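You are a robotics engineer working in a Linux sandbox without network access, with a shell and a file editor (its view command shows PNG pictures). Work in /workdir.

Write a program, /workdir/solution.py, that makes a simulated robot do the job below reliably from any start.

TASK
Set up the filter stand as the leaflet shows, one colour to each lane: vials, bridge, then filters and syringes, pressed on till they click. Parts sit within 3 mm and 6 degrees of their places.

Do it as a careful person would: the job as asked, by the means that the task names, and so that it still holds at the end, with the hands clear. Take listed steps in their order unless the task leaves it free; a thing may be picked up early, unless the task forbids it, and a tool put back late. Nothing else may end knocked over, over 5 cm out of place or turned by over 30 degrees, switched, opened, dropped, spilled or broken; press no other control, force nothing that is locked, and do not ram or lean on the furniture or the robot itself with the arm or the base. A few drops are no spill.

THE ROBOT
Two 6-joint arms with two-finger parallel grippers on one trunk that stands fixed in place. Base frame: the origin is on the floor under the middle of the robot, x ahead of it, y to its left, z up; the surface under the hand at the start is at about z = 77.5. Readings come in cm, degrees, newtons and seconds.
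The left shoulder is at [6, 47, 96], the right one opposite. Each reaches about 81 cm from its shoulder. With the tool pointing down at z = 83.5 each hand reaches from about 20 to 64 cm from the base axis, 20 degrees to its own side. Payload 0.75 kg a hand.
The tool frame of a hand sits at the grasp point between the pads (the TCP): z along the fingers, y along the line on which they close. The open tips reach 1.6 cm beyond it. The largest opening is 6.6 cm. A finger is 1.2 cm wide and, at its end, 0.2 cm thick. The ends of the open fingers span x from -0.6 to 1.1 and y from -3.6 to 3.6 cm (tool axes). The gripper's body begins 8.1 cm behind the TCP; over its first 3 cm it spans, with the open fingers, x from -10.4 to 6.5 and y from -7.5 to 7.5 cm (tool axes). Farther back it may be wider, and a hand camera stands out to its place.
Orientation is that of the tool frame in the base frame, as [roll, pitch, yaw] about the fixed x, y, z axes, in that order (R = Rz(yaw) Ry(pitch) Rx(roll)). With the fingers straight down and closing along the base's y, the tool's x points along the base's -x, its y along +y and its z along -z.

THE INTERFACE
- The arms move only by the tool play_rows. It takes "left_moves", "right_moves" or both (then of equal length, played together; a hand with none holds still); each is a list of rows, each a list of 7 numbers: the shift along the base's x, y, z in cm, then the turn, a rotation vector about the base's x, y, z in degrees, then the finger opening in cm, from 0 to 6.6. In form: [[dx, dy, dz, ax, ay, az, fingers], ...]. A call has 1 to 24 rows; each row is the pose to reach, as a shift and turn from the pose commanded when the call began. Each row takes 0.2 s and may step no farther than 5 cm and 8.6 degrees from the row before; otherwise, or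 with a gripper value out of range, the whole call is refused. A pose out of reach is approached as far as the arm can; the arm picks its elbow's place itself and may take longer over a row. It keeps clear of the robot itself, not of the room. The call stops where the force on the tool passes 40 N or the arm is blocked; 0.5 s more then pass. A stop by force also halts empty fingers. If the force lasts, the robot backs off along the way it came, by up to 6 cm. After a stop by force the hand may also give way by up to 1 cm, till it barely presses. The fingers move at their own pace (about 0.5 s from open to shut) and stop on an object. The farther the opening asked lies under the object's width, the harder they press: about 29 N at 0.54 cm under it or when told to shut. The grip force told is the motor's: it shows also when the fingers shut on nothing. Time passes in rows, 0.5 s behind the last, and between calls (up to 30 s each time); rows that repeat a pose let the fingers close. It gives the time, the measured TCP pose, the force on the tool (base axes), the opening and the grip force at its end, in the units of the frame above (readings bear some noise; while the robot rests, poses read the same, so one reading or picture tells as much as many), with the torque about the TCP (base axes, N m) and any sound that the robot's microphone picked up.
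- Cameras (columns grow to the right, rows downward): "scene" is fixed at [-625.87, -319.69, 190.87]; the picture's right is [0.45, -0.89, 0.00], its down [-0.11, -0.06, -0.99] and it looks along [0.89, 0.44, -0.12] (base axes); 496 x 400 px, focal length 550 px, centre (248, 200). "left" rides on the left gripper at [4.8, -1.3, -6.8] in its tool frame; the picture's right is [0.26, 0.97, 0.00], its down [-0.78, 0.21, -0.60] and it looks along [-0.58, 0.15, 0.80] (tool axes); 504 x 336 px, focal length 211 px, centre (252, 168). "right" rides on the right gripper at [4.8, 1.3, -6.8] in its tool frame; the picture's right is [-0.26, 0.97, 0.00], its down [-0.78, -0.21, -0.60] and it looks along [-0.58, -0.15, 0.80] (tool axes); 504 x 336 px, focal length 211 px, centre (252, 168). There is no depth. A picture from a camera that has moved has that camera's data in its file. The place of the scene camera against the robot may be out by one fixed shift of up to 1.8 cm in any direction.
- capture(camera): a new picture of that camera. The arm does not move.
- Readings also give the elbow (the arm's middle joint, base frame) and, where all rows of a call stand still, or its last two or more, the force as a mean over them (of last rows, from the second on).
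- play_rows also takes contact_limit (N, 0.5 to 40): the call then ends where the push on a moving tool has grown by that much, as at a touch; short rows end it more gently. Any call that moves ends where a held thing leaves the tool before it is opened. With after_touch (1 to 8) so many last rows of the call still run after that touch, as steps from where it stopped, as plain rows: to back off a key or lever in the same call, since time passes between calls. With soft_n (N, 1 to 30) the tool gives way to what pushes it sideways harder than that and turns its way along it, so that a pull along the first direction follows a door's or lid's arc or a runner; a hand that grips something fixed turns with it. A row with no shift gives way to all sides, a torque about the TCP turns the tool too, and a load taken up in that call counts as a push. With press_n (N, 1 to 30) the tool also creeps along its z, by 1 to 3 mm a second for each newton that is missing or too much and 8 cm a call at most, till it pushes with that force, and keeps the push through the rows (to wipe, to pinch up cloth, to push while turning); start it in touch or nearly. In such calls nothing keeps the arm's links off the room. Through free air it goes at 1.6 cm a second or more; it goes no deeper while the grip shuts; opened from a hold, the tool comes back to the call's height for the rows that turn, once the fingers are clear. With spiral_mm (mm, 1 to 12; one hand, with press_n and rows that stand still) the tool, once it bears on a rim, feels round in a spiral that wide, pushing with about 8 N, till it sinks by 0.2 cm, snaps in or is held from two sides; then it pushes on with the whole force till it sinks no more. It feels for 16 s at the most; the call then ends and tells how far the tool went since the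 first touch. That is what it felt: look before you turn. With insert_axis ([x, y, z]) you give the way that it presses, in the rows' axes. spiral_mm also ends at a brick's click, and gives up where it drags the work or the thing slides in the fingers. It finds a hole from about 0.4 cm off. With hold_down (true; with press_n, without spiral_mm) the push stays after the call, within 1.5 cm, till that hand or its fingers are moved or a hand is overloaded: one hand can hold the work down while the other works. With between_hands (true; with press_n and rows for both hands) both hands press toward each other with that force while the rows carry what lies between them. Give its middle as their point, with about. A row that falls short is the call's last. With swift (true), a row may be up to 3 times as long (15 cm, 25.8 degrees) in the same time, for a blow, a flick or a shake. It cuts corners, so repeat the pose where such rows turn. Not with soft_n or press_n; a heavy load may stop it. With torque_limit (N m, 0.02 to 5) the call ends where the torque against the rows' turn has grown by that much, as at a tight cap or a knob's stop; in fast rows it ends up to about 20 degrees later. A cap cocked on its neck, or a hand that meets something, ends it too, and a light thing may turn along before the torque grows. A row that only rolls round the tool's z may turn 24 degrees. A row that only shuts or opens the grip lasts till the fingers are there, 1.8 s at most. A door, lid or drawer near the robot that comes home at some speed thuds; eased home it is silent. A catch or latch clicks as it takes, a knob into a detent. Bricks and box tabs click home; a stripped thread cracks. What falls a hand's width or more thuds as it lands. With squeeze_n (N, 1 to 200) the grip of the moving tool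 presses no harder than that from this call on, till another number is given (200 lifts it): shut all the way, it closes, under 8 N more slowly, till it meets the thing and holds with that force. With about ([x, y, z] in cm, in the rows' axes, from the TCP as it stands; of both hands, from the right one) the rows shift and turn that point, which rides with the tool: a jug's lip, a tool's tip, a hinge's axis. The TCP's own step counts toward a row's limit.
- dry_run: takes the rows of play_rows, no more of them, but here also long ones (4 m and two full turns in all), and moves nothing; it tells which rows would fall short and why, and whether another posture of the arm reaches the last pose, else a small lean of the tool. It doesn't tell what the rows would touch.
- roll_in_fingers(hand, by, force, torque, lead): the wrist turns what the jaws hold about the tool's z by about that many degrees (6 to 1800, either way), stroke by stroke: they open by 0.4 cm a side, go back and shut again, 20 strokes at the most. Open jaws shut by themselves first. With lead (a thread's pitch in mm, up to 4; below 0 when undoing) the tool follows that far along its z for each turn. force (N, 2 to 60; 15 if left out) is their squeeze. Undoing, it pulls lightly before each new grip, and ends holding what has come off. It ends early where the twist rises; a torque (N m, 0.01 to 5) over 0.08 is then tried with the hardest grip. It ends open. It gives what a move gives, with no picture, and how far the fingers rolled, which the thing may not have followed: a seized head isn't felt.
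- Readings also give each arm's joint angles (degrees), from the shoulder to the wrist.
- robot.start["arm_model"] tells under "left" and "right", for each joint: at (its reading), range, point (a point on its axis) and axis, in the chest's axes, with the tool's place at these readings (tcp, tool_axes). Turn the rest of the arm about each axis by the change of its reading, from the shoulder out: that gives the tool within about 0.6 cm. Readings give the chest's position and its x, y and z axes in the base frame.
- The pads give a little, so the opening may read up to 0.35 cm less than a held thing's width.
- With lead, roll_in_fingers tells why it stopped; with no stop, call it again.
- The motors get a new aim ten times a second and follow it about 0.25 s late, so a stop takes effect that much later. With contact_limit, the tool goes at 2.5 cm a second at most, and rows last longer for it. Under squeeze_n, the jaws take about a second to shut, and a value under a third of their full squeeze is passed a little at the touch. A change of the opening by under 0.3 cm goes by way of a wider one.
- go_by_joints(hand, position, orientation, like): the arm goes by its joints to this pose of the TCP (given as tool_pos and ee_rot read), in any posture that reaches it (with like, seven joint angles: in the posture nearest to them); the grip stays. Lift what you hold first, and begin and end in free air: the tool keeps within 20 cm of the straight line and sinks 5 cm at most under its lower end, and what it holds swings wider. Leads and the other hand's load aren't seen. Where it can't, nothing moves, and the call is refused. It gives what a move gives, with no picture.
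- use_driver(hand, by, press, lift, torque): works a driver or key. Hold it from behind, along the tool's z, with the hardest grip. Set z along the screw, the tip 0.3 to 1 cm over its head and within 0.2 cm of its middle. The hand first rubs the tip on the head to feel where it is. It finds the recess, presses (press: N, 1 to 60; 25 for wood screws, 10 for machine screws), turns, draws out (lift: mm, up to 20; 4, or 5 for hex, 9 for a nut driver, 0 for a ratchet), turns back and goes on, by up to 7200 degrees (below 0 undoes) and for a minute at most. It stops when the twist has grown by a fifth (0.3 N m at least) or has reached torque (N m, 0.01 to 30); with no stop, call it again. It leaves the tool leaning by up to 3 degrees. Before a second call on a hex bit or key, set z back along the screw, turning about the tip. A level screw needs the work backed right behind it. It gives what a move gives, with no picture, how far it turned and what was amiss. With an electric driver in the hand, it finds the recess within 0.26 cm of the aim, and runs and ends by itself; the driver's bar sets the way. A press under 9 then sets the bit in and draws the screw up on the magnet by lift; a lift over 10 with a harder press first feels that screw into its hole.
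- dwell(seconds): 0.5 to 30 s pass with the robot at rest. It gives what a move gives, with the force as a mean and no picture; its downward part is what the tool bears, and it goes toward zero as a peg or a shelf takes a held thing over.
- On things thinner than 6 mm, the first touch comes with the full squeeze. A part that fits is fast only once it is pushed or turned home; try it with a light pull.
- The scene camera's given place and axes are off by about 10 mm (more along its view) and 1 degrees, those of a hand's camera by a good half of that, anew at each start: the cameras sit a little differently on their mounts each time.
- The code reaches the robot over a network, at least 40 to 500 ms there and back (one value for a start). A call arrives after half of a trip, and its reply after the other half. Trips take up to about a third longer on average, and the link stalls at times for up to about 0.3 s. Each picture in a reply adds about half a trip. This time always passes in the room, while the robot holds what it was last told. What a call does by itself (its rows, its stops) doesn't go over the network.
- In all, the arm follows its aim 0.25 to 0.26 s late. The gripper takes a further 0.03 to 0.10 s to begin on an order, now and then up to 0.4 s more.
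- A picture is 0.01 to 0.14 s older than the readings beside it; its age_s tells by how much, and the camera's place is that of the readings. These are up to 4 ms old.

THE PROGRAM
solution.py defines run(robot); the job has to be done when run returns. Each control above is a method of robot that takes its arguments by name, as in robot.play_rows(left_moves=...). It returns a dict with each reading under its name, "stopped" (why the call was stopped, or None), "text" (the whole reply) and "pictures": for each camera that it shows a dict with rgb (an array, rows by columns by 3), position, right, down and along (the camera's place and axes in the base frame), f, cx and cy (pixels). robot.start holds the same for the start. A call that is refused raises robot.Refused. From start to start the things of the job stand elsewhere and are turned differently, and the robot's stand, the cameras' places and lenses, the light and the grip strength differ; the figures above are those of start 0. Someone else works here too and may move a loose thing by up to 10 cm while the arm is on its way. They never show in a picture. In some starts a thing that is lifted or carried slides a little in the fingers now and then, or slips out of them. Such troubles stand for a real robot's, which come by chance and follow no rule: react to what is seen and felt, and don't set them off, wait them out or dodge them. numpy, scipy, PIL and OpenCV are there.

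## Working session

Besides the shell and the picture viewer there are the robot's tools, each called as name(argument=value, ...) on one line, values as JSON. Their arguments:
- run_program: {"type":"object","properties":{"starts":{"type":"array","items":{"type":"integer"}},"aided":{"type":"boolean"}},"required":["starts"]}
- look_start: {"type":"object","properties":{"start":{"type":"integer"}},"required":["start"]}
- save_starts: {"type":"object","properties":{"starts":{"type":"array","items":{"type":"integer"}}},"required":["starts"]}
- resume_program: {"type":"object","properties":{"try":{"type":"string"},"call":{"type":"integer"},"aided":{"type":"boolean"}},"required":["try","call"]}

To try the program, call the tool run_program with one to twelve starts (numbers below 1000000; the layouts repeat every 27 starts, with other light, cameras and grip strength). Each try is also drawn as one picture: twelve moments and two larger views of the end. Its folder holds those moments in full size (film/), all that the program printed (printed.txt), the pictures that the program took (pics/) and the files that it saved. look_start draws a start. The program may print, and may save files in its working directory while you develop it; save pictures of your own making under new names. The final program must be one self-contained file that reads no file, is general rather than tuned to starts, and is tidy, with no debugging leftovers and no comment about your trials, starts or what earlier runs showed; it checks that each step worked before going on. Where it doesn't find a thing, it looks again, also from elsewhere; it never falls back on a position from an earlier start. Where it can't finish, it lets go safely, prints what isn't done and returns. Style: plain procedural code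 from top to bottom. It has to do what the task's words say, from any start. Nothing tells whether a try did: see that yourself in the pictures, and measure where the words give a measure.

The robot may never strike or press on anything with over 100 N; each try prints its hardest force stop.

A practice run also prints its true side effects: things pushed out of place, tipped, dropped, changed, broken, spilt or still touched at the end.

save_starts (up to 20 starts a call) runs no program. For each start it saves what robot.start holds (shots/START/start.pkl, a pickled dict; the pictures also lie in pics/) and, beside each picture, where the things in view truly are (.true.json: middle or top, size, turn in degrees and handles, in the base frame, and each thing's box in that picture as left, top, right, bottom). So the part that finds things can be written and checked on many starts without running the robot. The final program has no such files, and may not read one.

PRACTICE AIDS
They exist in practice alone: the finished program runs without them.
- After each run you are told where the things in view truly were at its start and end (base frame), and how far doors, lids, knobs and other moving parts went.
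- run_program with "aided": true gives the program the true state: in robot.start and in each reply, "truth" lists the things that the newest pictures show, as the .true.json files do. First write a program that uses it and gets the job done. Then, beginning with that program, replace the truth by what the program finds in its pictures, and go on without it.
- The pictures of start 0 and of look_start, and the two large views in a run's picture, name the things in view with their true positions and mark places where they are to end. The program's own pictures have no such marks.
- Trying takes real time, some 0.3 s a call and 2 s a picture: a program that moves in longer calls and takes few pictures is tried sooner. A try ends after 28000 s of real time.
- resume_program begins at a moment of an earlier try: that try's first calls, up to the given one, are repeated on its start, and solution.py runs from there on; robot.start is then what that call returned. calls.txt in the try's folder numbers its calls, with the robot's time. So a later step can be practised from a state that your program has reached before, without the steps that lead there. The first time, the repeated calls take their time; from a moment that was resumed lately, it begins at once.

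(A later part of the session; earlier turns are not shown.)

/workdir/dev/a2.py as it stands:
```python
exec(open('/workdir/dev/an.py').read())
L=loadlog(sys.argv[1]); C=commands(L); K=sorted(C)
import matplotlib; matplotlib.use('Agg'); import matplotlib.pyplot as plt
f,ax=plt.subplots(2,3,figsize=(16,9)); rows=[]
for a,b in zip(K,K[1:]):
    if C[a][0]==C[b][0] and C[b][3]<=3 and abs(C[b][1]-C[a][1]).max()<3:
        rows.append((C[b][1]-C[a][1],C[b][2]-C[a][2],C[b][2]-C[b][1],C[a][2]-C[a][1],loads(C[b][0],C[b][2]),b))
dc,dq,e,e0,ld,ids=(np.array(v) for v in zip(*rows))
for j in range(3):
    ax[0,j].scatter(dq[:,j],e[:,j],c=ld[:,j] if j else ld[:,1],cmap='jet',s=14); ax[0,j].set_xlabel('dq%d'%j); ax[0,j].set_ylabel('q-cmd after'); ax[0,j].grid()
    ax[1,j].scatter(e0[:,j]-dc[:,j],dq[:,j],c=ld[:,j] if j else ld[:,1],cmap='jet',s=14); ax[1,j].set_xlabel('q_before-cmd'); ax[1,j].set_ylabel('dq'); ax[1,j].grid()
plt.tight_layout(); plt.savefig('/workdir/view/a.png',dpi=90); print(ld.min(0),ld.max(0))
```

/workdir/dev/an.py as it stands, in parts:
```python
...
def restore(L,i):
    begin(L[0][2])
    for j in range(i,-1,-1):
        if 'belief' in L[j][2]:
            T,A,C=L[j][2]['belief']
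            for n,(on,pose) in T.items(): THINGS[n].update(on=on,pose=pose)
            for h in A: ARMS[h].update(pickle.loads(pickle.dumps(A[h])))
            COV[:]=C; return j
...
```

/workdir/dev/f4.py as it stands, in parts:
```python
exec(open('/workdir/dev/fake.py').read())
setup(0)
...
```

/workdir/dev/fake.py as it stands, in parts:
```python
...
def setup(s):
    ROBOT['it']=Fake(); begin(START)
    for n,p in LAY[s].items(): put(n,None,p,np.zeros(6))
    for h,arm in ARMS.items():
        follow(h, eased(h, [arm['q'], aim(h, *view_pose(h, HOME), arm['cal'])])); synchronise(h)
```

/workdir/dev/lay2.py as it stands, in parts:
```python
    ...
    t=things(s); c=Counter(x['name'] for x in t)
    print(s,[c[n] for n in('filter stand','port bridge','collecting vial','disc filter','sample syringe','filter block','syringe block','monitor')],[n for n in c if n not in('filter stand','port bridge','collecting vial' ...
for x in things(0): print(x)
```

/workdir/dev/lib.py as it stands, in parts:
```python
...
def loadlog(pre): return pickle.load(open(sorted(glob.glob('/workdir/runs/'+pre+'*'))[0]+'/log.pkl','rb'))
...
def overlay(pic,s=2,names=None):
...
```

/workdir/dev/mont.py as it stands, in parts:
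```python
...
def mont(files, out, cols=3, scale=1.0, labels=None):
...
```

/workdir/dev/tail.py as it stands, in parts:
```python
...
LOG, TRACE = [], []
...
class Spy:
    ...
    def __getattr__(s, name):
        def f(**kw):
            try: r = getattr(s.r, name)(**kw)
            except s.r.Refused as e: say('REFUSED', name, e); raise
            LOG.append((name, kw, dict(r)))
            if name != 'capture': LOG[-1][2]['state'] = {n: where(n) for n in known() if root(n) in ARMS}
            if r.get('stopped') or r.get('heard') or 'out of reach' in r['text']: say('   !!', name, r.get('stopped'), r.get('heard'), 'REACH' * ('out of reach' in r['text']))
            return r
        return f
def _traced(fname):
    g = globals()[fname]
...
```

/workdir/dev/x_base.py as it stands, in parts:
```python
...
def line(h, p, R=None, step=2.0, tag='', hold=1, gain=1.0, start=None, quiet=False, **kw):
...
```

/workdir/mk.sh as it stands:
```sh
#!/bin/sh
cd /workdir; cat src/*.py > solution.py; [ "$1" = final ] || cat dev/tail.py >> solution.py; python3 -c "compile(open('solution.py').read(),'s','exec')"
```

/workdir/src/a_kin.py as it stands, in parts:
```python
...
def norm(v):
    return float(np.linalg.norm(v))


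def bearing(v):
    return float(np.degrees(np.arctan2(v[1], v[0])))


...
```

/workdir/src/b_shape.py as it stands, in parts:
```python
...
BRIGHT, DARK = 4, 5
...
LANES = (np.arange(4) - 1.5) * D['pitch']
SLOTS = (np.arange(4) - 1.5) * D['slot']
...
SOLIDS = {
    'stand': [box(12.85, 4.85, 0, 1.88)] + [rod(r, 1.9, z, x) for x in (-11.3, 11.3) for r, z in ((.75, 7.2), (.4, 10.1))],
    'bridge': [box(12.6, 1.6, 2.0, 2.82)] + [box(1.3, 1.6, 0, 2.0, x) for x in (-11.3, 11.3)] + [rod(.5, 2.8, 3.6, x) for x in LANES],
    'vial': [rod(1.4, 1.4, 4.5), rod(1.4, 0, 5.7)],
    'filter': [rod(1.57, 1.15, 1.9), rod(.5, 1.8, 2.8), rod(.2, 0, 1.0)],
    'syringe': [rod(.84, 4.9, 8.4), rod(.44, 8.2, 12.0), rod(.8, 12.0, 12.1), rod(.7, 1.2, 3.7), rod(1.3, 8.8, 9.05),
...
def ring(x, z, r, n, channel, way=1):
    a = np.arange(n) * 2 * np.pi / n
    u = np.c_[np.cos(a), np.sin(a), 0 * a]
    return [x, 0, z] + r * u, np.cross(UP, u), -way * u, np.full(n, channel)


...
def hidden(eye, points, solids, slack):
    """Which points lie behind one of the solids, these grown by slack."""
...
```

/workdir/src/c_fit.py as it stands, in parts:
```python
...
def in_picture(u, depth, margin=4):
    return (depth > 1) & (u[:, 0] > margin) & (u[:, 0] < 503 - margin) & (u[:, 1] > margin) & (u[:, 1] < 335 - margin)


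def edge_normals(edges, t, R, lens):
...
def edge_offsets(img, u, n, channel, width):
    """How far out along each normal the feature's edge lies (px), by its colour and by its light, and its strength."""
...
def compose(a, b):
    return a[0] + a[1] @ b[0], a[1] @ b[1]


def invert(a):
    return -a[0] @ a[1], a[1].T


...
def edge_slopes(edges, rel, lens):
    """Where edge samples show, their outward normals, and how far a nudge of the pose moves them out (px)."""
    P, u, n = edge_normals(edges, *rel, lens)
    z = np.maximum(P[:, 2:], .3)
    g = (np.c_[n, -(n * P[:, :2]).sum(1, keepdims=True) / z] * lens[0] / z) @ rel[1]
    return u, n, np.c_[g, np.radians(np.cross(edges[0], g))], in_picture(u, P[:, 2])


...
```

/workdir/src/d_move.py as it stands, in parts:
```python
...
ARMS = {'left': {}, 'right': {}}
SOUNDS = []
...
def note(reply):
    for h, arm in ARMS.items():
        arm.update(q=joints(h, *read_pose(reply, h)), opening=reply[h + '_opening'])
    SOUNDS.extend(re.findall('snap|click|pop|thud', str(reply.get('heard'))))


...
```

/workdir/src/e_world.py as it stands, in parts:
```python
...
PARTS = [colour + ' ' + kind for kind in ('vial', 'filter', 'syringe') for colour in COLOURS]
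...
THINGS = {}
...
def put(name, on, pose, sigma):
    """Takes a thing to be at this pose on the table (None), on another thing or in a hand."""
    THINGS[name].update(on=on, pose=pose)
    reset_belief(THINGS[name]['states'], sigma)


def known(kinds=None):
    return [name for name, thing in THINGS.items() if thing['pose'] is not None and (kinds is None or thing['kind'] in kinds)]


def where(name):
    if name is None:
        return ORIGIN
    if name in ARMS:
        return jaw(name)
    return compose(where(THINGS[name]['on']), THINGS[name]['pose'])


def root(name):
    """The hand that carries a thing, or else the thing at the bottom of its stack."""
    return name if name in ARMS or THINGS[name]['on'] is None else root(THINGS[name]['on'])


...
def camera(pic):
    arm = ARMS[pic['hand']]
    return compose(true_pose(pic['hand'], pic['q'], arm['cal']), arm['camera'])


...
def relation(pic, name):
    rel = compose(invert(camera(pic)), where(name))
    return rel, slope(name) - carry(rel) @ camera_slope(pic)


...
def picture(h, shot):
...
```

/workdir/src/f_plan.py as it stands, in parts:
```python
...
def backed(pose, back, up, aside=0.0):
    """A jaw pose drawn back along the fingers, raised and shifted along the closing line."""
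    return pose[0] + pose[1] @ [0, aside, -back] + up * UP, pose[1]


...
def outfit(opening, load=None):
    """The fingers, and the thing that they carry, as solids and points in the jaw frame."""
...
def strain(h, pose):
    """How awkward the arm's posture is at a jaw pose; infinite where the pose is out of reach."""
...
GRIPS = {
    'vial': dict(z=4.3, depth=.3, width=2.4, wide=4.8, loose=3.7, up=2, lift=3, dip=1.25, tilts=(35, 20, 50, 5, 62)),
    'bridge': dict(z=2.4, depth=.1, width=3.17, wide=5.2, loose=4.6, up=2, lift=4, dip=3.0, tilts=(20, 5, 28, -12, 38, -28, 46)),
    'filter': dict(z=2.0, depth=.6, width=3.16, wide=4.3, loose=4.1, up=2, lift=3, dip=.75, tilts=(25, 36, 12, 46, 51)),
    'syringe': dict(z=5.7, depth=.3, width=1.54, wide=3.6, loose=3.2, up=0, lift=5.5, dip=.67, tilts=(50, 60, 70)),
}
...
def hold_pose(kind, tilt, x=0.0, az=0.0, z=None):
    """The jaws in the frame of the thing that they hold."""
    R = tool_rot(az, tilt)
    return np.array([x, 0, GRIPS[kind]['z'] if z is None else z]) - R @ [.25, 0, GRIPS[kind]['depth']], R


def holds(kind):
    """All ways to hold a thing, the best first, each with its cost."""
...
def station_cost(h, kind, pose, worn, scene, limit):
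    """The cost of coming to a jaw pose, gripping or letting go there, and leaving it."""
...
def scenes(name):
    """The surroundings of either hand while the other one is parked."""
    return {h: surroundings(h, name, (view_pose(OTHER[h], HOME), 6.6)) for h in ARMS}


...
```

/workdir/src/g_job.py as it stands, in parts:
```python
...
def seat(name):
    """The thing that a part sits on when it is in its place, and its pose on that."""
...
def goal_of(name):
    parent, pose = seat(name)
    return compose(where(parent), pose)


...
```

View /workdir/view/a.png

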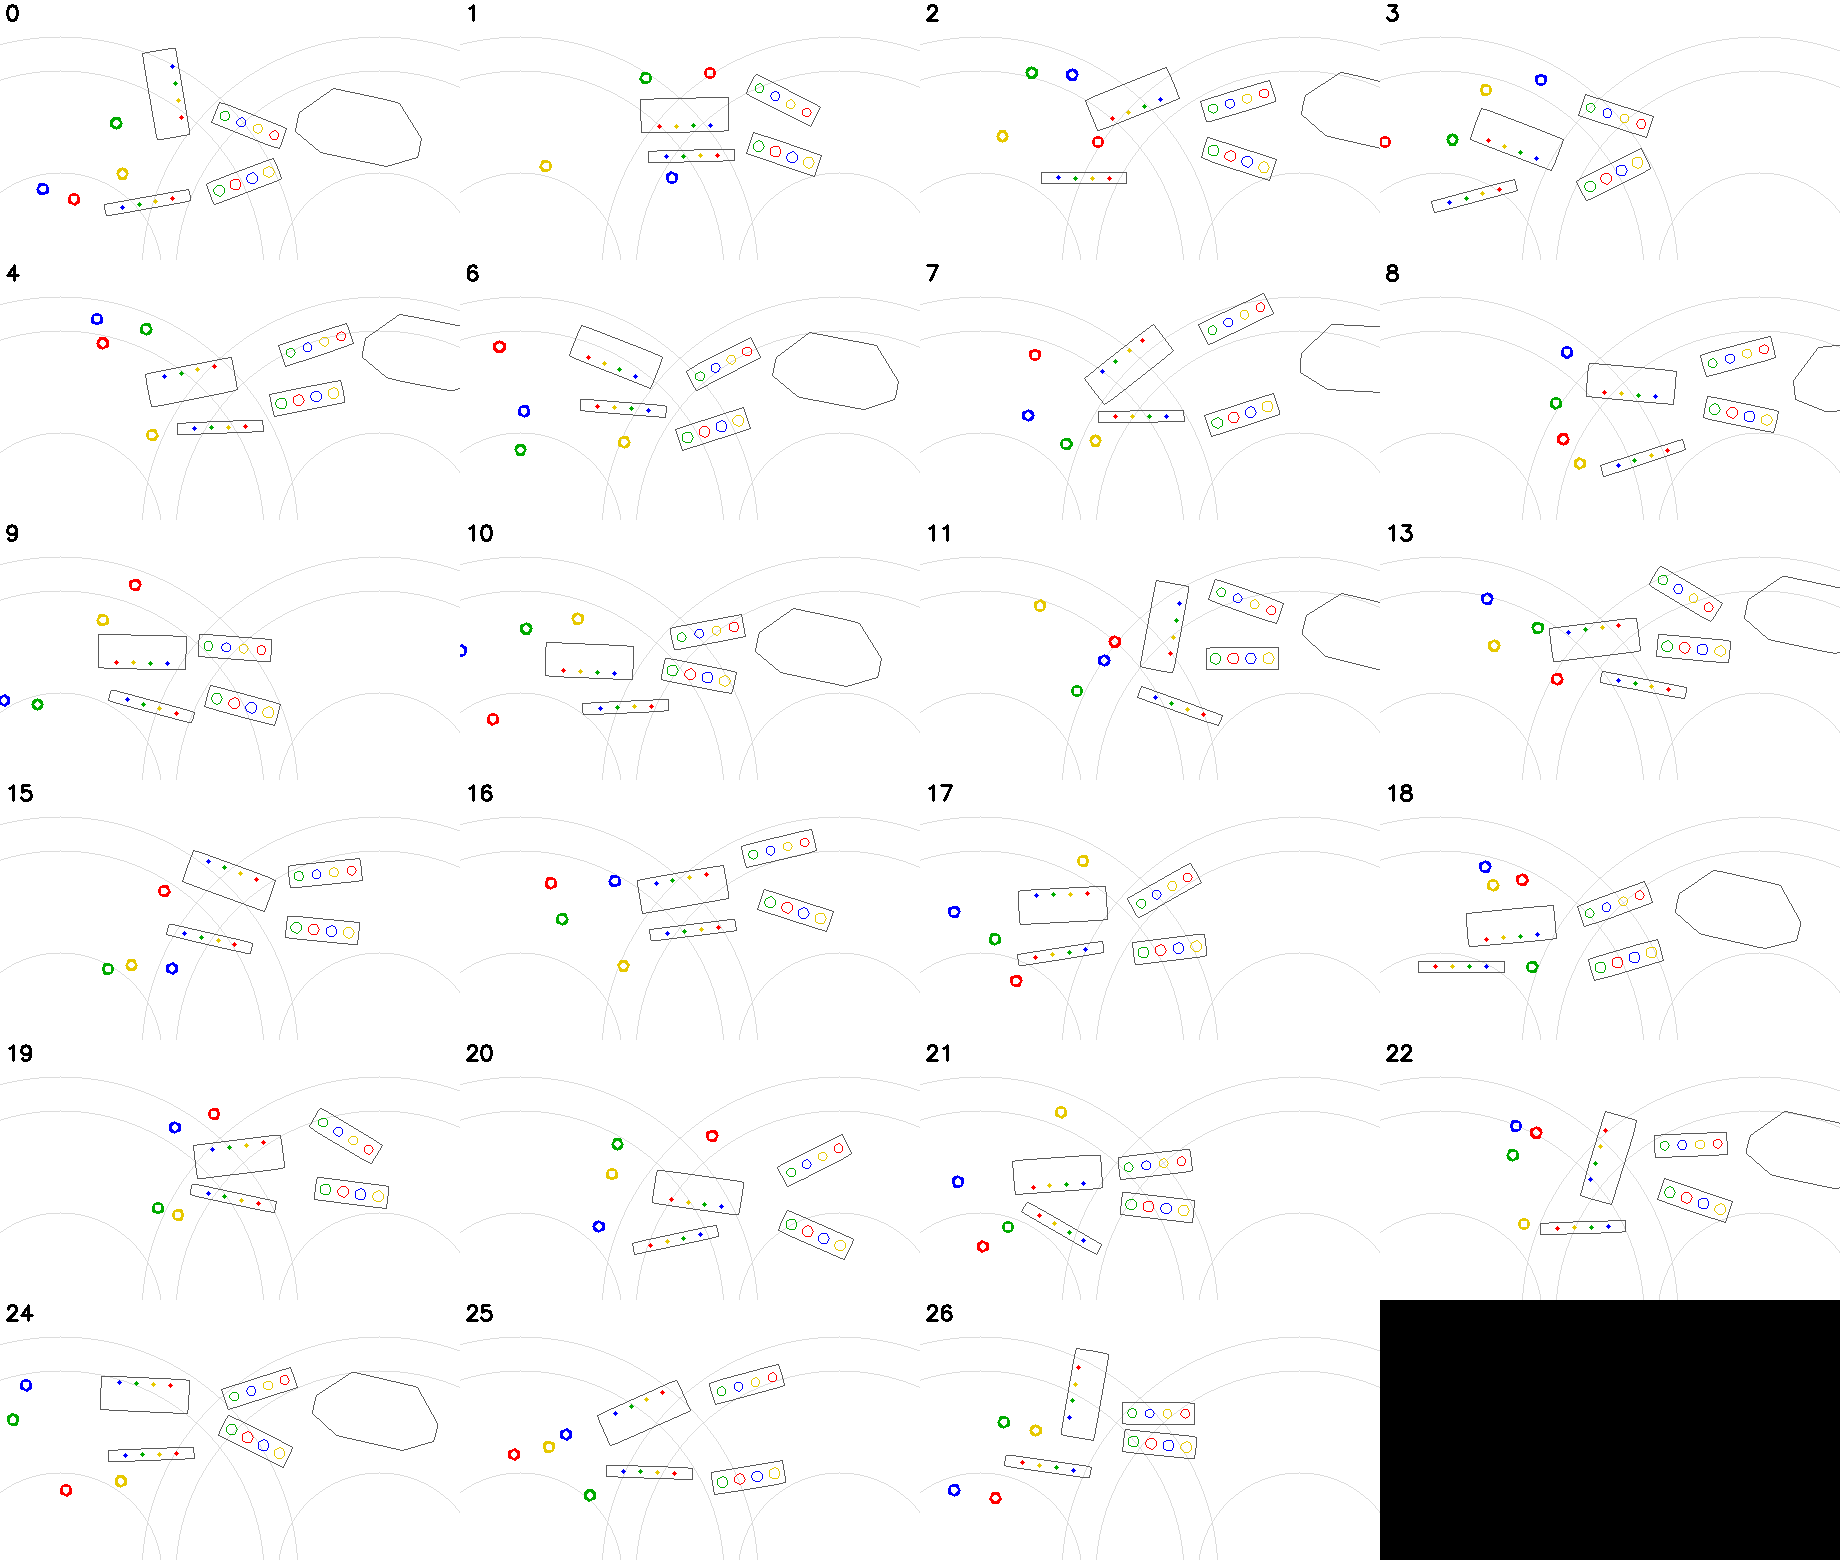

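```bash
cd /workdir && cat >> dev/an.py <<'E'
def scatter(x,y,c=None,label='',xl=None,yl=None,w=400,hh=300):
    im=np.full((hh,w,3),255,np.uint8); xl=xl or (min(x),max(x)); yl=yl or (min(y),max(y))
    X=lambda a,b:(int(35+(a-xl[0])/(xl[1]-xl[0])*(w-45)),int(hh-20-(b-yl[0])/(yl[1]-yl[0])*(hh-40)))
    for lim,ax in((xl,0),(yl,1)):
        st=min([s for s in(.01,.02,.05,.1,.2,.5,1,2,5,10,20,50) if (lim[1]-lim[0])/s<9])
        for v in np.arange(np.ceil(lim[0]/st)*st,lim[1],st):
            a,b=(X(v,yl[0]),X(v,yl[1])) if ax==0 else (X(xl[0],v),X(xl[1],v)); cv2.line(im,a,b,(150,)*3 if abs(v)<1e-9 else (225,)*3); cv2.putText(im,'%g'%round(v,3),(a[0]-10,a[1]+14) if ax==0 else (2,a[1]+4),0,.35,(0,0,0))
    c=np.zeros(len(x)) if c is None else np.array(c,float); C=cv2.applyColorMap((255*(c-c.min())/(np.ptp(c)+1e-9)).astype(np.uint8),cv2.COLORMAP_JET)[:,0]
    for a,b,k in zip(x,y,C): cv2.circle(im,X(a,b),2,k.tolist(),-1)
    cv2.putText(im,label,(40,14),0,.45,(0,0,0)); return im
E
python3 - <<'E'
s=open('/workdir/dev/a2.py').read()
s=s.replace("import matplotlib; matplotlib.use('Agg'); import matplotlib.pyplot as plt\nf,ax=plt.subplots(2,3,figsize=(16,9)); rows=[]","rows=[]")
s=s[:s.index('for j in range(3)')]+'''cv2.imwrite('/workdir/view/a.png',np.vstack([np.hstack([scatter(dq[:,j],e[:,j],ld[:,j or 1],'j%d q-cmd after vs dq'%j) for j in range(3)]),np.hstack([scatter(e0[:,j]-dc[:,j],dq[:,j],ld[:,j or 1],'j%d dq vs q_before-cmd'%j) for j in range(3)])]))
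print(ld.min(0),ld.max(0))
'''
open('/workdir/dev/a2.py','w').write(s)
E
python3 dev/a2.py 024
```

```text
[-0.    0.52  0.53 -0.74 -0.46 -0.  ] [-0.    1.24  1.16  0.68  0.65  0.  ]
```

View /workdir/view/a.png

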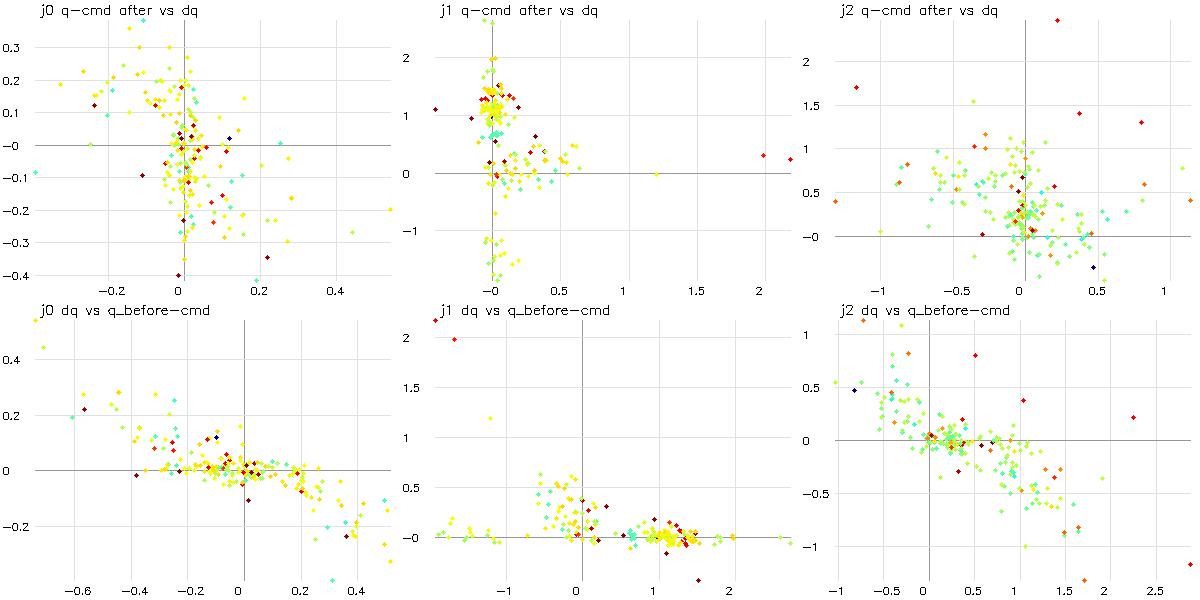

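```bash
cd /workdir && python3 - <<'E'
s=open('dev/tail.py').read()
s=s.replace("            if name != 'capture': LOG[-1][2]['state'] = {n: where(n) for n in known() if root(n) in ARMS}\n","""            if name != 'capture':
                old = {h: dict(a) for h, a in ARMS.items()}; n0 = len(SOUNDS); note(r); del SOUNDS[n0:]
                LOG[-1][2]['state'] = {n: where(n) for n in known() if root(n) in ARMS}
                for h in ARMS: ARMS[h].update(old[h])
""")
open('dev/tail.py','w').write(s)
E
grep -n "set_down\|press_on\|deliver [a-z]" runs/024_start3/trace.txt | cut -d: -f2 | awk '{printf "%s | ", $0}' | tr -s ' ' | cut -c1-2200; echo; python3 dev/an.py 024 374-392 412-428 | cut -c1-150
```

```text
 32 deliver blue vial | 46 set_down left blue vial | 55 set_down -> False | 60 set_down left blue vial | 68 set_down -> True | 71 deliver green vial | 83 set_down left green vial | 93 set_down -> False | 100 set_down left green vial | 107 set_down -> True | 110 deliver yellow vial | 123 set_down left yellow vial | 133 set_down -> False | 138 set_down left yellow vial | 140 set_down -> True | 143 deliver red vial | 158 set_down left red vial | 164 set_down -> False | 169 set_down left red vial | 175 set_down -> False | 180 set_down left red vial | 182 set_down -> True | 185 deliver bridge | 201 set_down left bridge | 205 set_down -> True | 208 deliver blue filter | 227 press_on left blue filter | 242 press_on -> True | 245 deliver green filter | 259 press_on left green filter | 273 press_on -> True | 276 deliver yellow filter | 295 press_on left yellow filter | 305 press_on -> True | 308 deliver red filter | 324 press_on left red filter | 338 press_on -> False | 345 press_on left red filter | 356 press_on -> True | 359 deliver blue syringe | 375 press_on left blue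 syringe | 391 press_on -> True | 394 deliver green syringe | 413 press_on left green syringe | 427 press_on -> True | 430 deliver yellow syringe | 446 press_on left yellow syringe | 453 press_on -> True | 456 deliver red syringe | 473 press_on left red syringe | 482 press_on -> True | 

374 l 4 dq [0. 0. 0. 0. 0. 0.] F [3. -3. -6.] op 1.54 | est [0.07 -0.01 0.68] tilt 0.8 true [0.06 0.11 0.92] t1 
375 capture
376 l 2 dq [-0.07 -0.01 -1. 0. -0.03 0. ] F [2. -6. -1.] op 1.54 | est [-0.1 0.08 1. ] tilt 1.0 true [0.26 -0.19 1.42] t0 
377 l 2 dq [-0.1 0.02 0.54 -0.02 -0.11 0.33] F [ 7. -11. 1.] op 1.54 | est [0.07 -0.27 1.45] tilt 0.6 true [0.26 0.01 1.12] t0 
378 l 3 dq [-0.04 -0.11 0.39 -0. -0.27 0.04] F [2. -5. 5.] op 1.54 | est [0.04 -0.06 1.21] tilt 0.5 true [0.26 0.01 1.02] t1 
379 l 2 dq [0. -0.04 0.09 -0.03 -0.1 -0.03] F [3. -4. -1.] op 1.54 | est [0.05 0.02 1.11] tilt 0.5 true [0.26 0.11 1.02] t1 
380 l 2 dq [0. 0.06 -0.42 0.06 0.22 0.01] F [-5. 10. -4.] op 1.54 | est [0.06 0.02 1.1 ] tilt 0.5 true [0.26 0.01 1.12] t0 
381 l 2 dq [0.11 0.06 0.4 -0.03 -0.02 -0.05] F [ 8. -10. 2.] op 1.54 | est [0.09 -0.07 1.23] tilt 0.5 true [0.16 0.11 1.02] t1 
382 l 2 dq [-0.01 -0.06 -0.07 0.02 -0.07 -0.03] F [-5. 6. -4.] op 1.54 | est [-0.06 0.01 1.03] tilt 0.7 true [0.16 0.01 1.02] t1 
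383 l 2 dq [-0.05 -0.03 -0.26 -0.03 -0.03 -0.05] F [-6. 7. -3.] op 1.54 | est [-0.02 -0.03 1.09] tilt 0.6 true [0.26 0.01 1.22] t1 
384 l 2 dq [-0.01 -0.03 0.39 0.02 -0.06 0.31] F [ 8. -10. 1.] op 1.54 | est [0.08 -0.1 1.22] tilt 0.5 true [0.26 0.11 1.02] t1 
385 l 3 dq [-0. 0.3 -0.24 -0.02 0.16 -0.15] F [-10. 14. -2.] op 1.54 | est [0.02 0.01 1.08] tilt 0.5 true [0.26 0.01 0.92] t1 
386 l 3 dq [0. 0.01 0.01 0. -0.01 0.01] F [-1. 3. 3.] op 1.54 | est [0.03 0.01 0.96] tilt 0.6 true [0.26 0.01 0.92] t1 
387 l 3 dq [0.01 0.38 -0.08 -0.01 -0.03 -0.16] F [-9. 13. -1.] op 1.54 | est [0.03 0.01 0.95] tilt 0.6 true [0.26 0.01 0.62] t1 
388 l 3 dq [0.14 0.17 0.05 -0.36 -0.01 0.01] F [-6. 9. 3.] op 1.54 | est [0.02 -0. 0.68] tilt 0.9 true [0.26 -0.09 0.52] t1 
389 l 3 dq [0.03 0.5 -0.09 0.18 0.05 -0.04] F [-4. 3. 3.] op 1.54 | est [0.04 -0.01 0.61] tilt 1.0 true [0.26 -0.09 0.12] t2 
390 l 3 dq [0.02 0.1 -0.03 0.03 0.01 -0.07] F [-6. 8. 2.] op 1.54 | est [-0.06 -0.03 0.21] tilt 1.5 true [0.26 -0.09 0.02] t2 
391 l 3 dq [-0.02 0.31 -0.35 -0.04 0.17 0.14] F [-7. 8. 4.] op 1.54 | est [-0.08 -0.05 0.14] tilt 1.6 true [0.26 -0.09 0.02] t2 snap
392 l 4 dq [0.01 0.13 0.32 0. -0.14 -0.04] F [6. -7. 2.] op 3.24 | est [-0.02 -0.08 0.06] tilt 1.6 true [0.06 0.01 0.02] t0 
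412 l 7 dq [0. 0. 0. 0. 0. 0.] F [3. -1. 5.] op 1.54 | est [-0.13 4.51 2.66] tilt 1.2 true [-0.01 0.14 1.22] t0 
413 capture
414 l 2 dq [0.11 0.01 -0.21 0.01 -0.04 0. ] F [-9. 4. -4.] op 1.54 | est [0.06 0.14 1.29] tilt 0.6 true [-0.01 0.04 1.32] t0 
415 l 2 dq [-0.04 -0.01 -0. 0.01 -0.01 0.12] F [-0. -1. 0.] op 1.54 | est [0.04 -0.08 1.43] tilt 0.8 true [0.09 0.04 1.32] t0 
416 l 2 dq [-0.01 -0.04 -0.01 -0.05 -0.08 0.08] F [-3. 0. -2.] op 1.54 | est [0.05 -0.05 1.44] tilt 0.8 true [0.09 0.04 1.32] t0 
417 l 4 dq [-0.03 0.73 -0.12 -0.03 -0.1 0.03] F [-5. 0. 3.] op 1.54 | est [0.09 -0.03 1.45] tilt 0.9 true [0.19 0.04 0.82] t0 
418 l 2 dq [0.01 -0.02 0.37 0.05 0.01 0.04] F [9. -2. 2.] op 1.54 | est [0.13 -0.01 0.91] tilt 0.5 true [0.09 0.04 0.72] t0 
419 l 2 dq [-0. -0.08 0.14 0.04 -0.13 -0.04] F [-8. 2. -4.] op 1.54 | est [-0.05 0.01 0.79] tilt 0.5 true [-0.01 0.04 0.72] t0 
420 l 2 dq [-0.01 0.03 -0.59 -0.02 0.13 0.03] F [-10. 2. -4.] op 1.54 | est [-0.05 -0. 0.79] tilt 0.5 true [0.19 0.04 0.92] t0 
421 l 2 dq [-0.01 -0. 0.81 0.03 -0.16 -0.21] F [8. -2. 2.] op 1.54 | est [0.17 -0.04 1.01] tilt 0.5 true [-0.01 0.04 0.62] t1 
422 l 2 dq [0.04 0. -0.64 -0.03 0.01 0.12] F [-11. 2. -3.] op 1.54 | est [-0.12 0.03 0.68] tilt 0.5 true [0.19 0.04 0.82] t0 
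423 l 2 dq [-0.09 -0.01 0.23 0.01 -0.01 -0.07] F [7. -3. 1.] op 1.54 | est [0.14 -0.06 0.92] tilt 0.5 true [0.19 0.04 0.72] t0 
424 l 3 dq [-0.04 0.61 -0.08 0.21 0.19 0.03] F [-6. 2. 0.] op 1.54 | est [0.08 0.02 0.84] tilt 0.4 true [0.09 0.04 0.32] t1 
425 l 3 dq [0.04 0.34 -0.05 -0.04 0.03 -0.04] F [-12. 3. 0.] op 1.54 | est [0. 0.01 0.46] tilt 0.6 true [0.09 0.04 0.12] t1 
426 l 3 dq [-0.02 -0.05 0.13 0.04 -0.13 -0.06] F [-2. 1. 3.] op 1.54 | est [-0.03 -0. 0.21] tilt 0.9 true [0.09 0.04 0.12] t1 
427 l 3 dq [0.03 0.21 -0.14 0.03 0.09 0.04] F [-9. 3. 3.] op 1.54 | est [-0.03 -0.01 0.19] tilt 0.8 true [0.09 0.04 0.02] t1 snap
428 l 4 dq [0.04 0.02 0.02 -0.26 0.02 -0.04] F [-0. -0. 0.] op 3.24 | est [-0.04 -0.04 0.1 ] tilt 1.0 true [-0.01 0.04 0.02] t0 
```

```bash
cd /workdir && python3 dev/an.py 024 200-206 323-340 | sed 's/dq \[[^]]*\]//' | cut -c1-130
```

```text
200 l 3  F [0. 1. -9.] op 3.16 | est [-0.1 0.19 3.2 ] tilt 0.7 true [0. 0. 3.4] t1 
201 capture
202 l 2  F [0. -0. -4.] op 3.16 | est [-0.02 0.04 3.49] tilt 0.6 true [0.1 0. 3.5] t1 
203 l 2  F [1. -2. -3.] op 3.16 | est [0.04 -0.1 3.55] tilt 0.2 true [0.2 0.1 3.5] t1 
204 l 2  F [6. -3. -2.] op 3.16 | est [0.16 0.02 3.59] tilt 0.1 true [0.2 0. 3.5] t0 
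205 l 13  F [3. -1. 8.] op 3.16 | est [0.1 -0.06 3.58] tilt 0.2 true [0. 0. 0.] t0 
206 l 4  F [-0. 0. 0.] op 4.56 | est [-0.03 -0.1 0.02] tilt 0.2 true [0. 0. 0.] t0 
323 l 7  F [4. -3. 5.] op 3.12 | est [1.23 -2.87 5.7 ] tilt 1.5 true [0.14 0.19 1.15] t1 
324 capture
325 l 2  F [-5. 3. -3.] op 3.12 | est [0.1 0.17 1.16] tilt 0.4 true [0.14 -0.11 1.25] t1 
326 l 2  F [-4. 2. -3.] op 3.12 | est [0.01 -0.13 1.35] tilt 0.1 true [0.24 -0.01 1.25] t1 
327 l 2  F [-4. 2. -3.] op 3.12 | est [0.04 -0.09 1.37] tilt 0.1 true [0.24 -0.01 1.35] t1 
328 l 4  F [-11. 6. -0.] op 3.12 | est [0.07 -0.04 1.39] tilt 0.1 true [0.14 0.09 0.85] t1 
329 l 3  F [-9. 5. 0.] op 3.12 | est [0.03 -0. 1. ] tilt 0.3 true [0.14 0.09 0.75] t1 
330 l 2  F [1. 1. -0.] op 3.12 | est [0.04 0.03 0.88] tilt 0.5 true [0.14 -0.11 0.85] t1 
331 l 2  F [-8. 3. -2.] op 3.12 | est [-0.07 -0.14 0.92] tilt 0.5 true [0.24 -0.01 0.85] t1 
332 l 2  F [7. -4. 3.] op 3.12 | est [0.06 -0.06 0.99] tilt 0.3 true [0.24 0.09 0.85] t1 
333 l 2  F [8. -4. 1.] op 3.12 | est [0.12 0.1 1.01] tilt 0.4 true [0.14 -0.01 0.85] t1 
334 l 2  F [1. -0. -0.] op 3.12 | est [0.01 -0.06 0.92] tilt 0.4 true [0.14 0.09 0.85] t1 
335 l 3  F [-15. 9. 3.] op 3.12 | est [0.01 0.02 0.94] tilt 0.6 true [0.24 0.09 0.65] t2 
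336 l 3  F [-8. 4. 6.] op 3.12 | est [0.04 0.1 0.8 ] tilt 0.8 true [0.24 0.09 0.65] t2 
337 l 3  F [-4. 2. 9.] op 3.12 | est [0.05 0.1 0.79] tilt 0.7 true [0.24 0.09 0.65] t2 
338 l 3  F [-7. 3. 12.] op 3.12 | est [0.06 0.1 0.78] tilt 0.8 true [0.24 0.09 0.65] t2 
339 l 4  F [10. -4. -3.] op 3.12 | est [0.08 0.1 0.77] tilt 0.8 true [0.14 -0.01 1.45] t1 
340 l 24  F [-11. 4. -4.] op 3.12 | est [-0.04 -0.03 1.97] tilt 0.1 true [-1.06 0.19 5.55] t32 
```

```bash
cd /workdir && cat > dev/a3.py <<'E'
exec(open('/workdir/dev/an.py').read())
L=loadlog(sys.argv[1]); ims=[];lab=[]
for i in map(int,sys.argv[2].split(',')):
    while L[i][0]!='capture': i+=1
    restore(L,i); h=L[i][1]['camera']; pic=picture(h,L[i][2]['pictures'][h]); ARMS[h]['q']=pic['q']
    ims.append(overlay(pic,2)); lab.append(str(i))
mont(ims,'/workdir/view/a.png',int(sys.argv[3]) if len(sys.argv)>3 else 2,float(sys.argv[4]) if len(sys.argv)>4 else .8,lab)
E
python3 dev/a3.py 024 311,462,324,375,413,473
```

```text
(no output)
```

View /workdir/view/a.png

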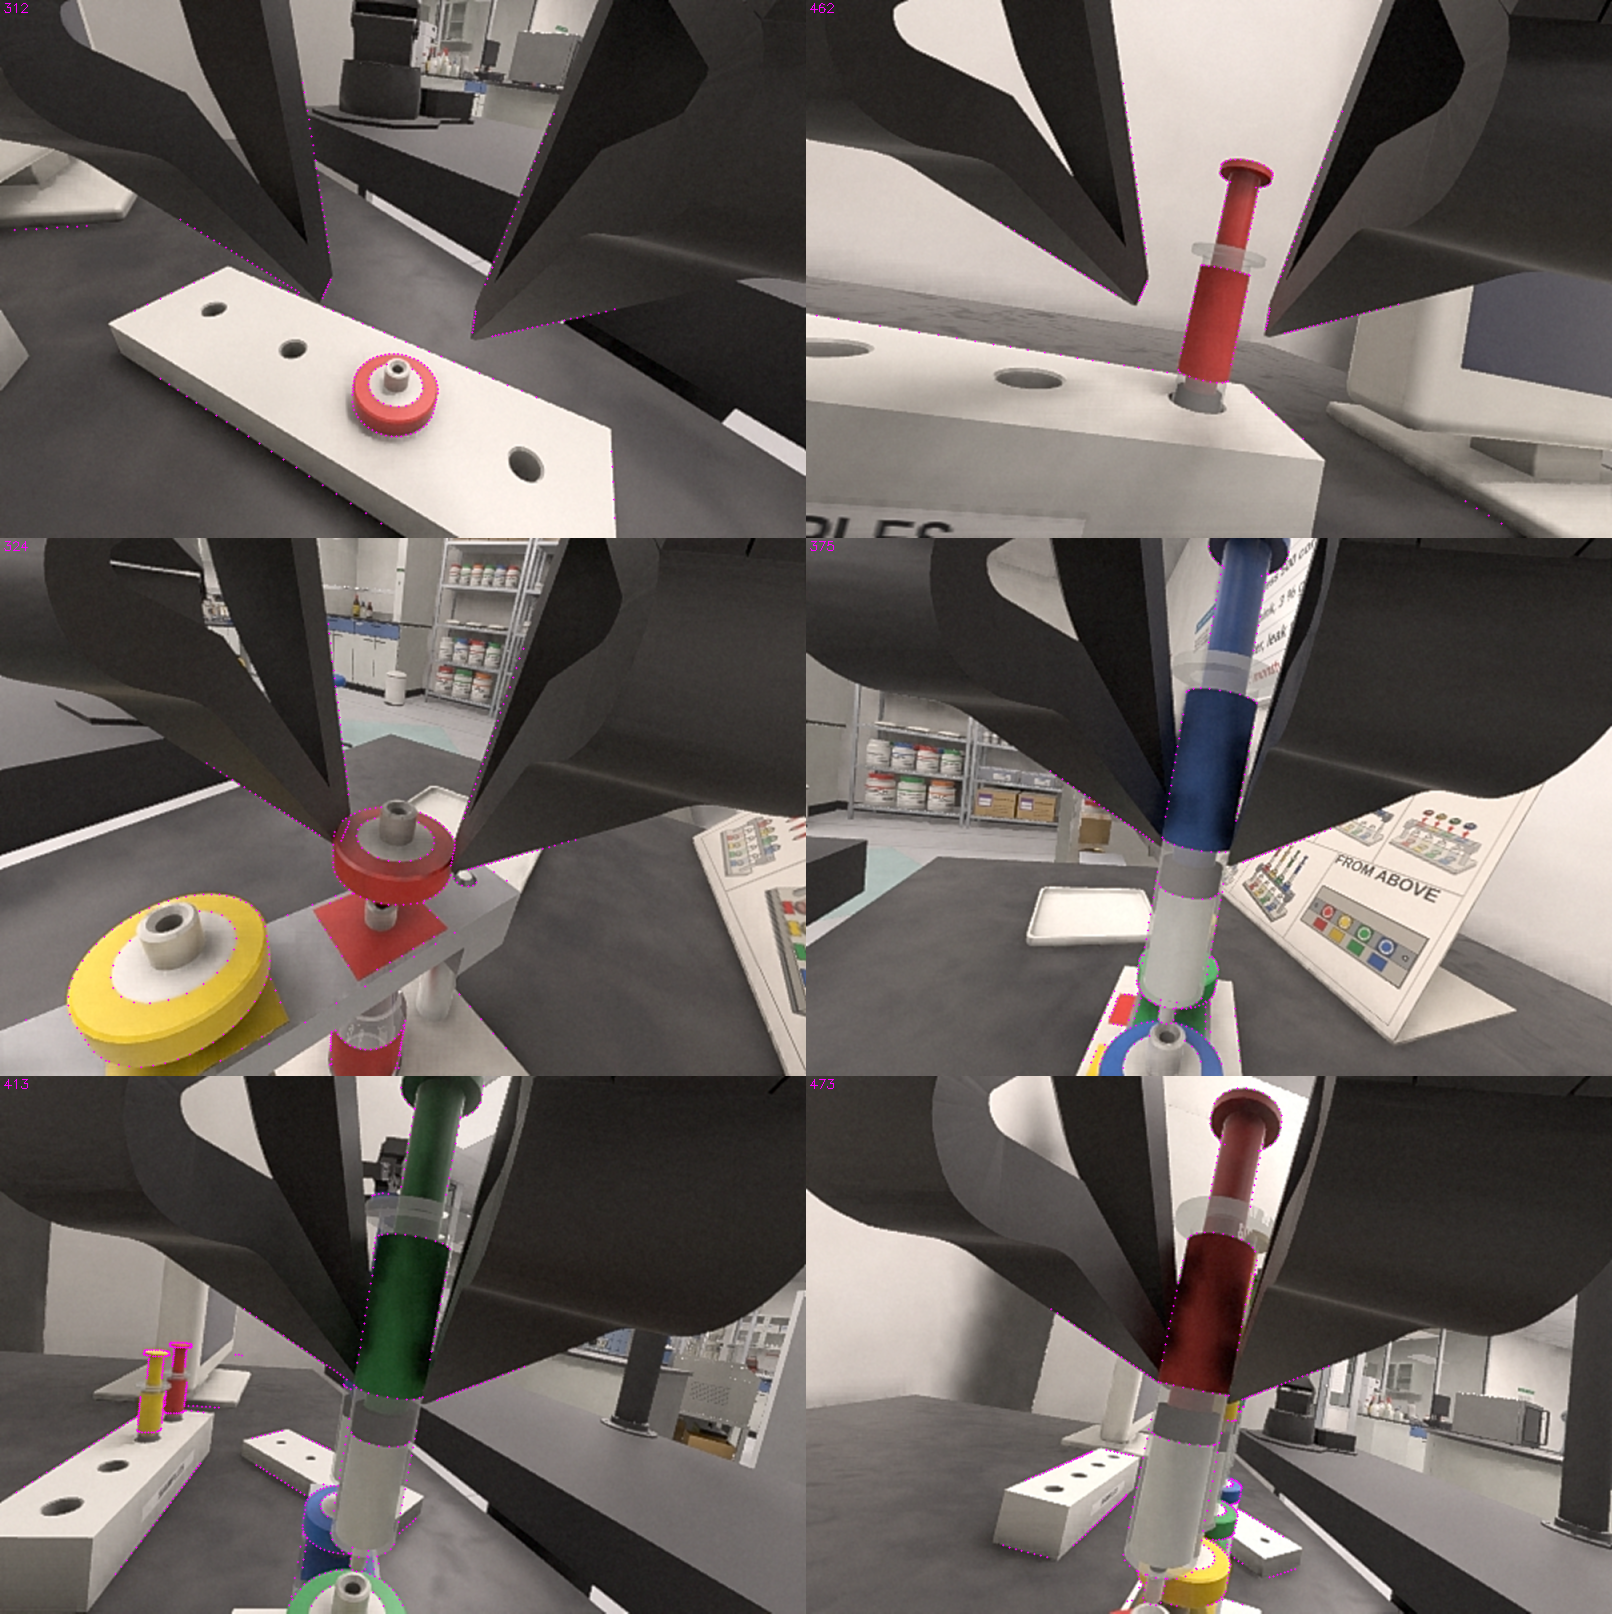

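```bash
cd /workdir && cat > dev/a4.py <<'E'
exec(open('/workdir/dev/an.py').read())
L=loadlog('024')
def meas(name,mk,calls):
    for i in calls:
        if L[i][0]!='capture' or 'belief' not in L[i][2]: continue
        restore(L,i); h=L[i][1]['camera']; pic=picture(h,L[i][2]['pictures'][h]); ARMS[h]['q']=pic['q']
        rel=relation(pic,name)[0]
        for lab,E in mk:
            P,u,n=edge_normals(E,*rel,pic['lens'])
            if not in_picture(u,P[:,2]).all() or P[:,2].mean()>22: continue
            back=invert(camera(pic)); hid=np.zeros(len(P),bool)
            for pose,solids in [(invert(ARMS[h]['camera']),pic['fingers'])]+[(compose(back,where(o)),SOLIDS[THINGS[o]['kind']]) for o in known() if o!=name]:
                hid|=hidden(-pose[0]@pose[1],(P-pose[0])@pose[1],solids,.06)
            if hid.any(): continue
            _,off,st=edge_offsets(pic['img'],u,n,E[3],3)
            J=edge_slopes(E,rel,pic['lens'])[2]; A=np.c_[J[:,:2],-(J[:,:3]*E[2]).sum(1)]
            x=np.linalg.lstsq(A,off,rcond=None)[0]; print(name,i,lab,'d %.0f'%P[:,2].mean(),'dx dy dr',x,'res %.2f'%(off-A@x).std(),'str %.0f'%np.median(st))
meas('filter block',[(k,ring(x,2.0,.52,20,DARK)) for k,x in enumerate(SLOTS)],range(245,320))
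meas('syringe block',[(k,ring(x,4.8,1.0,20,DARK)) for k,x in enumerate(SLOTS)],range(394,470))
meas('bridge',[(k,ring(x,3.6,.3,16,DARK)) for k,x in enumerate(LANES)],range(208,300))
meas('blue filter',[(0,ring(0,2.8,.3,16,DARK))],range(208,400))
meas('yellow filter',[(0,ring(0,2.8,.3,16,DARK))],range(276,450))
E
python3 dev/a4.py
```

```text
filter block 310 2 d 20 dx dy dr [-0.02  0.02  0.08] res 0.18 str 88
filter block 312 0 d 12 dx dy dr [-0.   -0.01  0.09] res 0.57 str 77
filter block 312 2 d 15 dx dy dr [-0.04  0.04  0.09] res 0.45 str 78
filter block 312 3 d 17 dx dy dr [-0.06  0.04  0.07] res 0.35 str 78
syringe block 399 2 d 10 dx dy dr [-0.    0.11 -0.02] res 0.59 str 53
syringe block 409 3 d 21 dx dy dr [ 0.07  0.12 -0.04] res 0.19 str 82
syringe block 413 3 d 21 dx dy dr [ 0.07  0.12 -0.05] res 0.23 str 76
syringe block 436 2 d 11 dx dy dr [ 0.03  0.06 -0.02] res 0.48 str 48
syringe block 462 1 d 10 dx dy dr [ 0.06  0.13 -0.01] res 0.25 str 56
bridge 208 1 d 10 dx dy dr [ 0.03 -0.07 -0.02] res 0.52 str 59
bridge 208 2 d 13 dx dy dr [-0.01 -0.01 -0.06] res 0.84 str 75
bridge 208 3 d 17 dx dy dr [-0.08 -0.06 -0.07] res 0.47 str 72
bridge 225 1 d 10 dx dy dr [ 0.06 -0.05 -0.  ] res 1.40 str 38
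bridge 225 2 d 10 dx dy dr [ 0.06 -0.05 -0.02] res 1.19 str 45
bridge 225 3 d 11 dx dy dr [ 0.04 -0.09 -0.05] res 0.70 str 54
bridge 227 2 d 10 dx dy dr [-0.02 -0.01  0.01] res 0.85 str 49
bridge 245 1 d 13 dx dy dr [ 0.1  -0.05 -0.02] res 0.96 str 59
bridge 245 2 d 13 dx dy dr [ 0.   -0.11 -0.05] res 0.59 str 67
bridge 257 1 d 14 dx dy dr [ 0.14 -0.05 -0.06] res 0.66 str 52
bridge 257 2 d 10 dx dy dr [ 0.09 -0.04 -0.06] res 0.77 str 53
bridge 276 1 d 17 dx dy dr [ 0.11 -0.03 -0.05] res 0.55 str 53
bridge 293 1 d 11 dx dy dr [-0.04 -0.05 -0.01] res 0.94 str 63
blue filter 210 0 d 18 dx dy dr [ 0.02  0.07 -0.07] res 0.55 str 74
blue filter 212 0 d 13 dx dy dr [ 0.01  0.1  -0.09] res 0.63 str 79
blue filter 225 0 d 9 dx dy dr [ 0.01 -0.01  0.02] res 0.19 str 38
blue filter 227 0 d 9 dx dy dr [ 0.01 -0.01  0.02] res 0.19 str 36
blue filter 245 0 d 13 dx dy dr [-0.02 -0.11 -0.1 ] res 0.25 str 70
blue filter 259 0 d 5 dx dy dr [ 0.03 -0.06  0.01] res 1.25 str 40
blue filter 276 0 d 9 dx dy dr [ 0.06  0.01 -0.06] res 1.04 str 68
blue filter 308 0 d 21 dx dy dr [ 0.01 -0.03 -0.02] res 0.11 str 62
blue filter 371 0 d 13 dx dy dr [ 0.13 -0.02 -0.07] res 0.99 str 61
yellow filter 279 0 d 17 dx dy dr [-0.06  0.08 -0.08] res 0.20 str 65
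yellow filter 281 0 d 13 dx dy dr [-0.09  0.04 -0.06] res 0.70 str 64
yellow filter 293 0 d 8 dx dy dr [-0.01 -0.03  0.03] res 0.13 str 80
yellow filter 295 0 d 8 dx dy dr [-0.01 -0.02  0.03] res 0.11 str 76
yellow filter 308 0 d 13 dx dy dr [-0.   -0.03 -0.02] res 0.80 str 67
yellow filter 322 0 d 11 dx dy dr [ 0.07  0.01 -0.02] res 0.72 str 71
yellow filter 324 0 d 6 dx dy dr [ 0.   -0.02  0.03] res 0.73 str 36
yellow filter 359 0 d 17 dx dy dr [-0.04 -0.01 -0.03] res 0.27 str 56
yellow filter 444 0 d 13 dx dy dr [-0.04 -0.06 -0.04] res 0.75 str 64
```

```bash
cd /workdir && cat > dev/f5.py <<'E'
exec(open('/workdir/dev/fake.py').read())
for s in map(int,sys.argv[1:]):
    setup(s)
    for n in PARTS[:4]: put(n,*seat(n),np.zeros(6))
    S=scenes('bridge'); print(s,where('stand')[0],bearing(where('stand')[1][:,0]),where('bridge')[0],bearing(where('bridge')[1][:,0]))
    for h in ARMS:
      for az in(0,180):
        for x in(-9.6,-5,0,5,9.6):
            row=''
            for w,p,o in(('pick',where('bridge'),'wide'),('put',goal_of('bridge'),'loose')):
                for tilt in(-28,-12,5,20,28,38,46):
                    hold=hold_pose('bridge',tilt,x,az); pose=compose(p,hold); g=GRIPS['bridge']
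                    ok=any(norm(hold[0]-H[0])+norm(hold[1]-H[1])<1e-6 for c,H in holds('bridge'))
                    c=station_cost(h,'bridge',pose,outfit(g[o]),S[h],200)
                    row+='%3.0f'%c if np.isfinite(c) and ok else '  h' if not ok else '  x' if max(strain(h,backed(pose,*b)) for b in((0,.5),(4,2),(0,4)))<np.inf else '  .'
                row+=' |'
            if any(ch.isdigit() for ch in row.split('|')[1]) or 'x' in row.split('|')[1]: print(h[0],'%3d %4.1f'%(az,x),row)
E
python3 dev/f5.py 1 6 7
```

```text
1 [52.9 -1.4 77.5] -89.0 [40.9 -3.4 77.5] 91.0
l   0 -9.6   .  .  .  .  .  .  . |  .  .  .  0  0  0  1 |
l   0 -5.0   0  .  .  .  .  .  h |  .  .  .  .  2  2  h |
l 180 -9.6   .  .  .  .  .  h  h |  0  3  .  .  .  h  h |
l 180 -5.0   .  .  .  .  0  h  h |  1  .  .  .  .  h  h |
r   0  5.0   .  .  1  0  0  h  h |  0  .  .  .  .  h  h |
r   0  9.6   .  .  .  1  0  h  h |  1  1  .  .  .  h  h |
r 180  5.0   0  0  .  .  .  .  h |  .  .  .  3  0  2  h |
r 180  9.6   0  .  .  .  .  .  . |  .  .  .  0  0  1  3 |
6 [58.35 18.8  77.49] -111.62508524953608 [43.15 16.68 77.5 ] -94.52330611306125
7 [56.    3.19 77.49] 128.0087697650942 [40.73 -0.34 77.49] -89.74725636775567
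l   0  9.6   .  .  .  .  .  h  h |  2  .  .  .  .  h  h |
l 180  0.0   2  0  .  .  .  h  h |  .  .  .  .  1  h  h |
l 180  5.0   0  .  .  .  .  .  h |  .  .  .  0  0  2  h |
l 180  9.6   .  .  .  .  .  .  . |  .  .  0  0  0  1  . |
```

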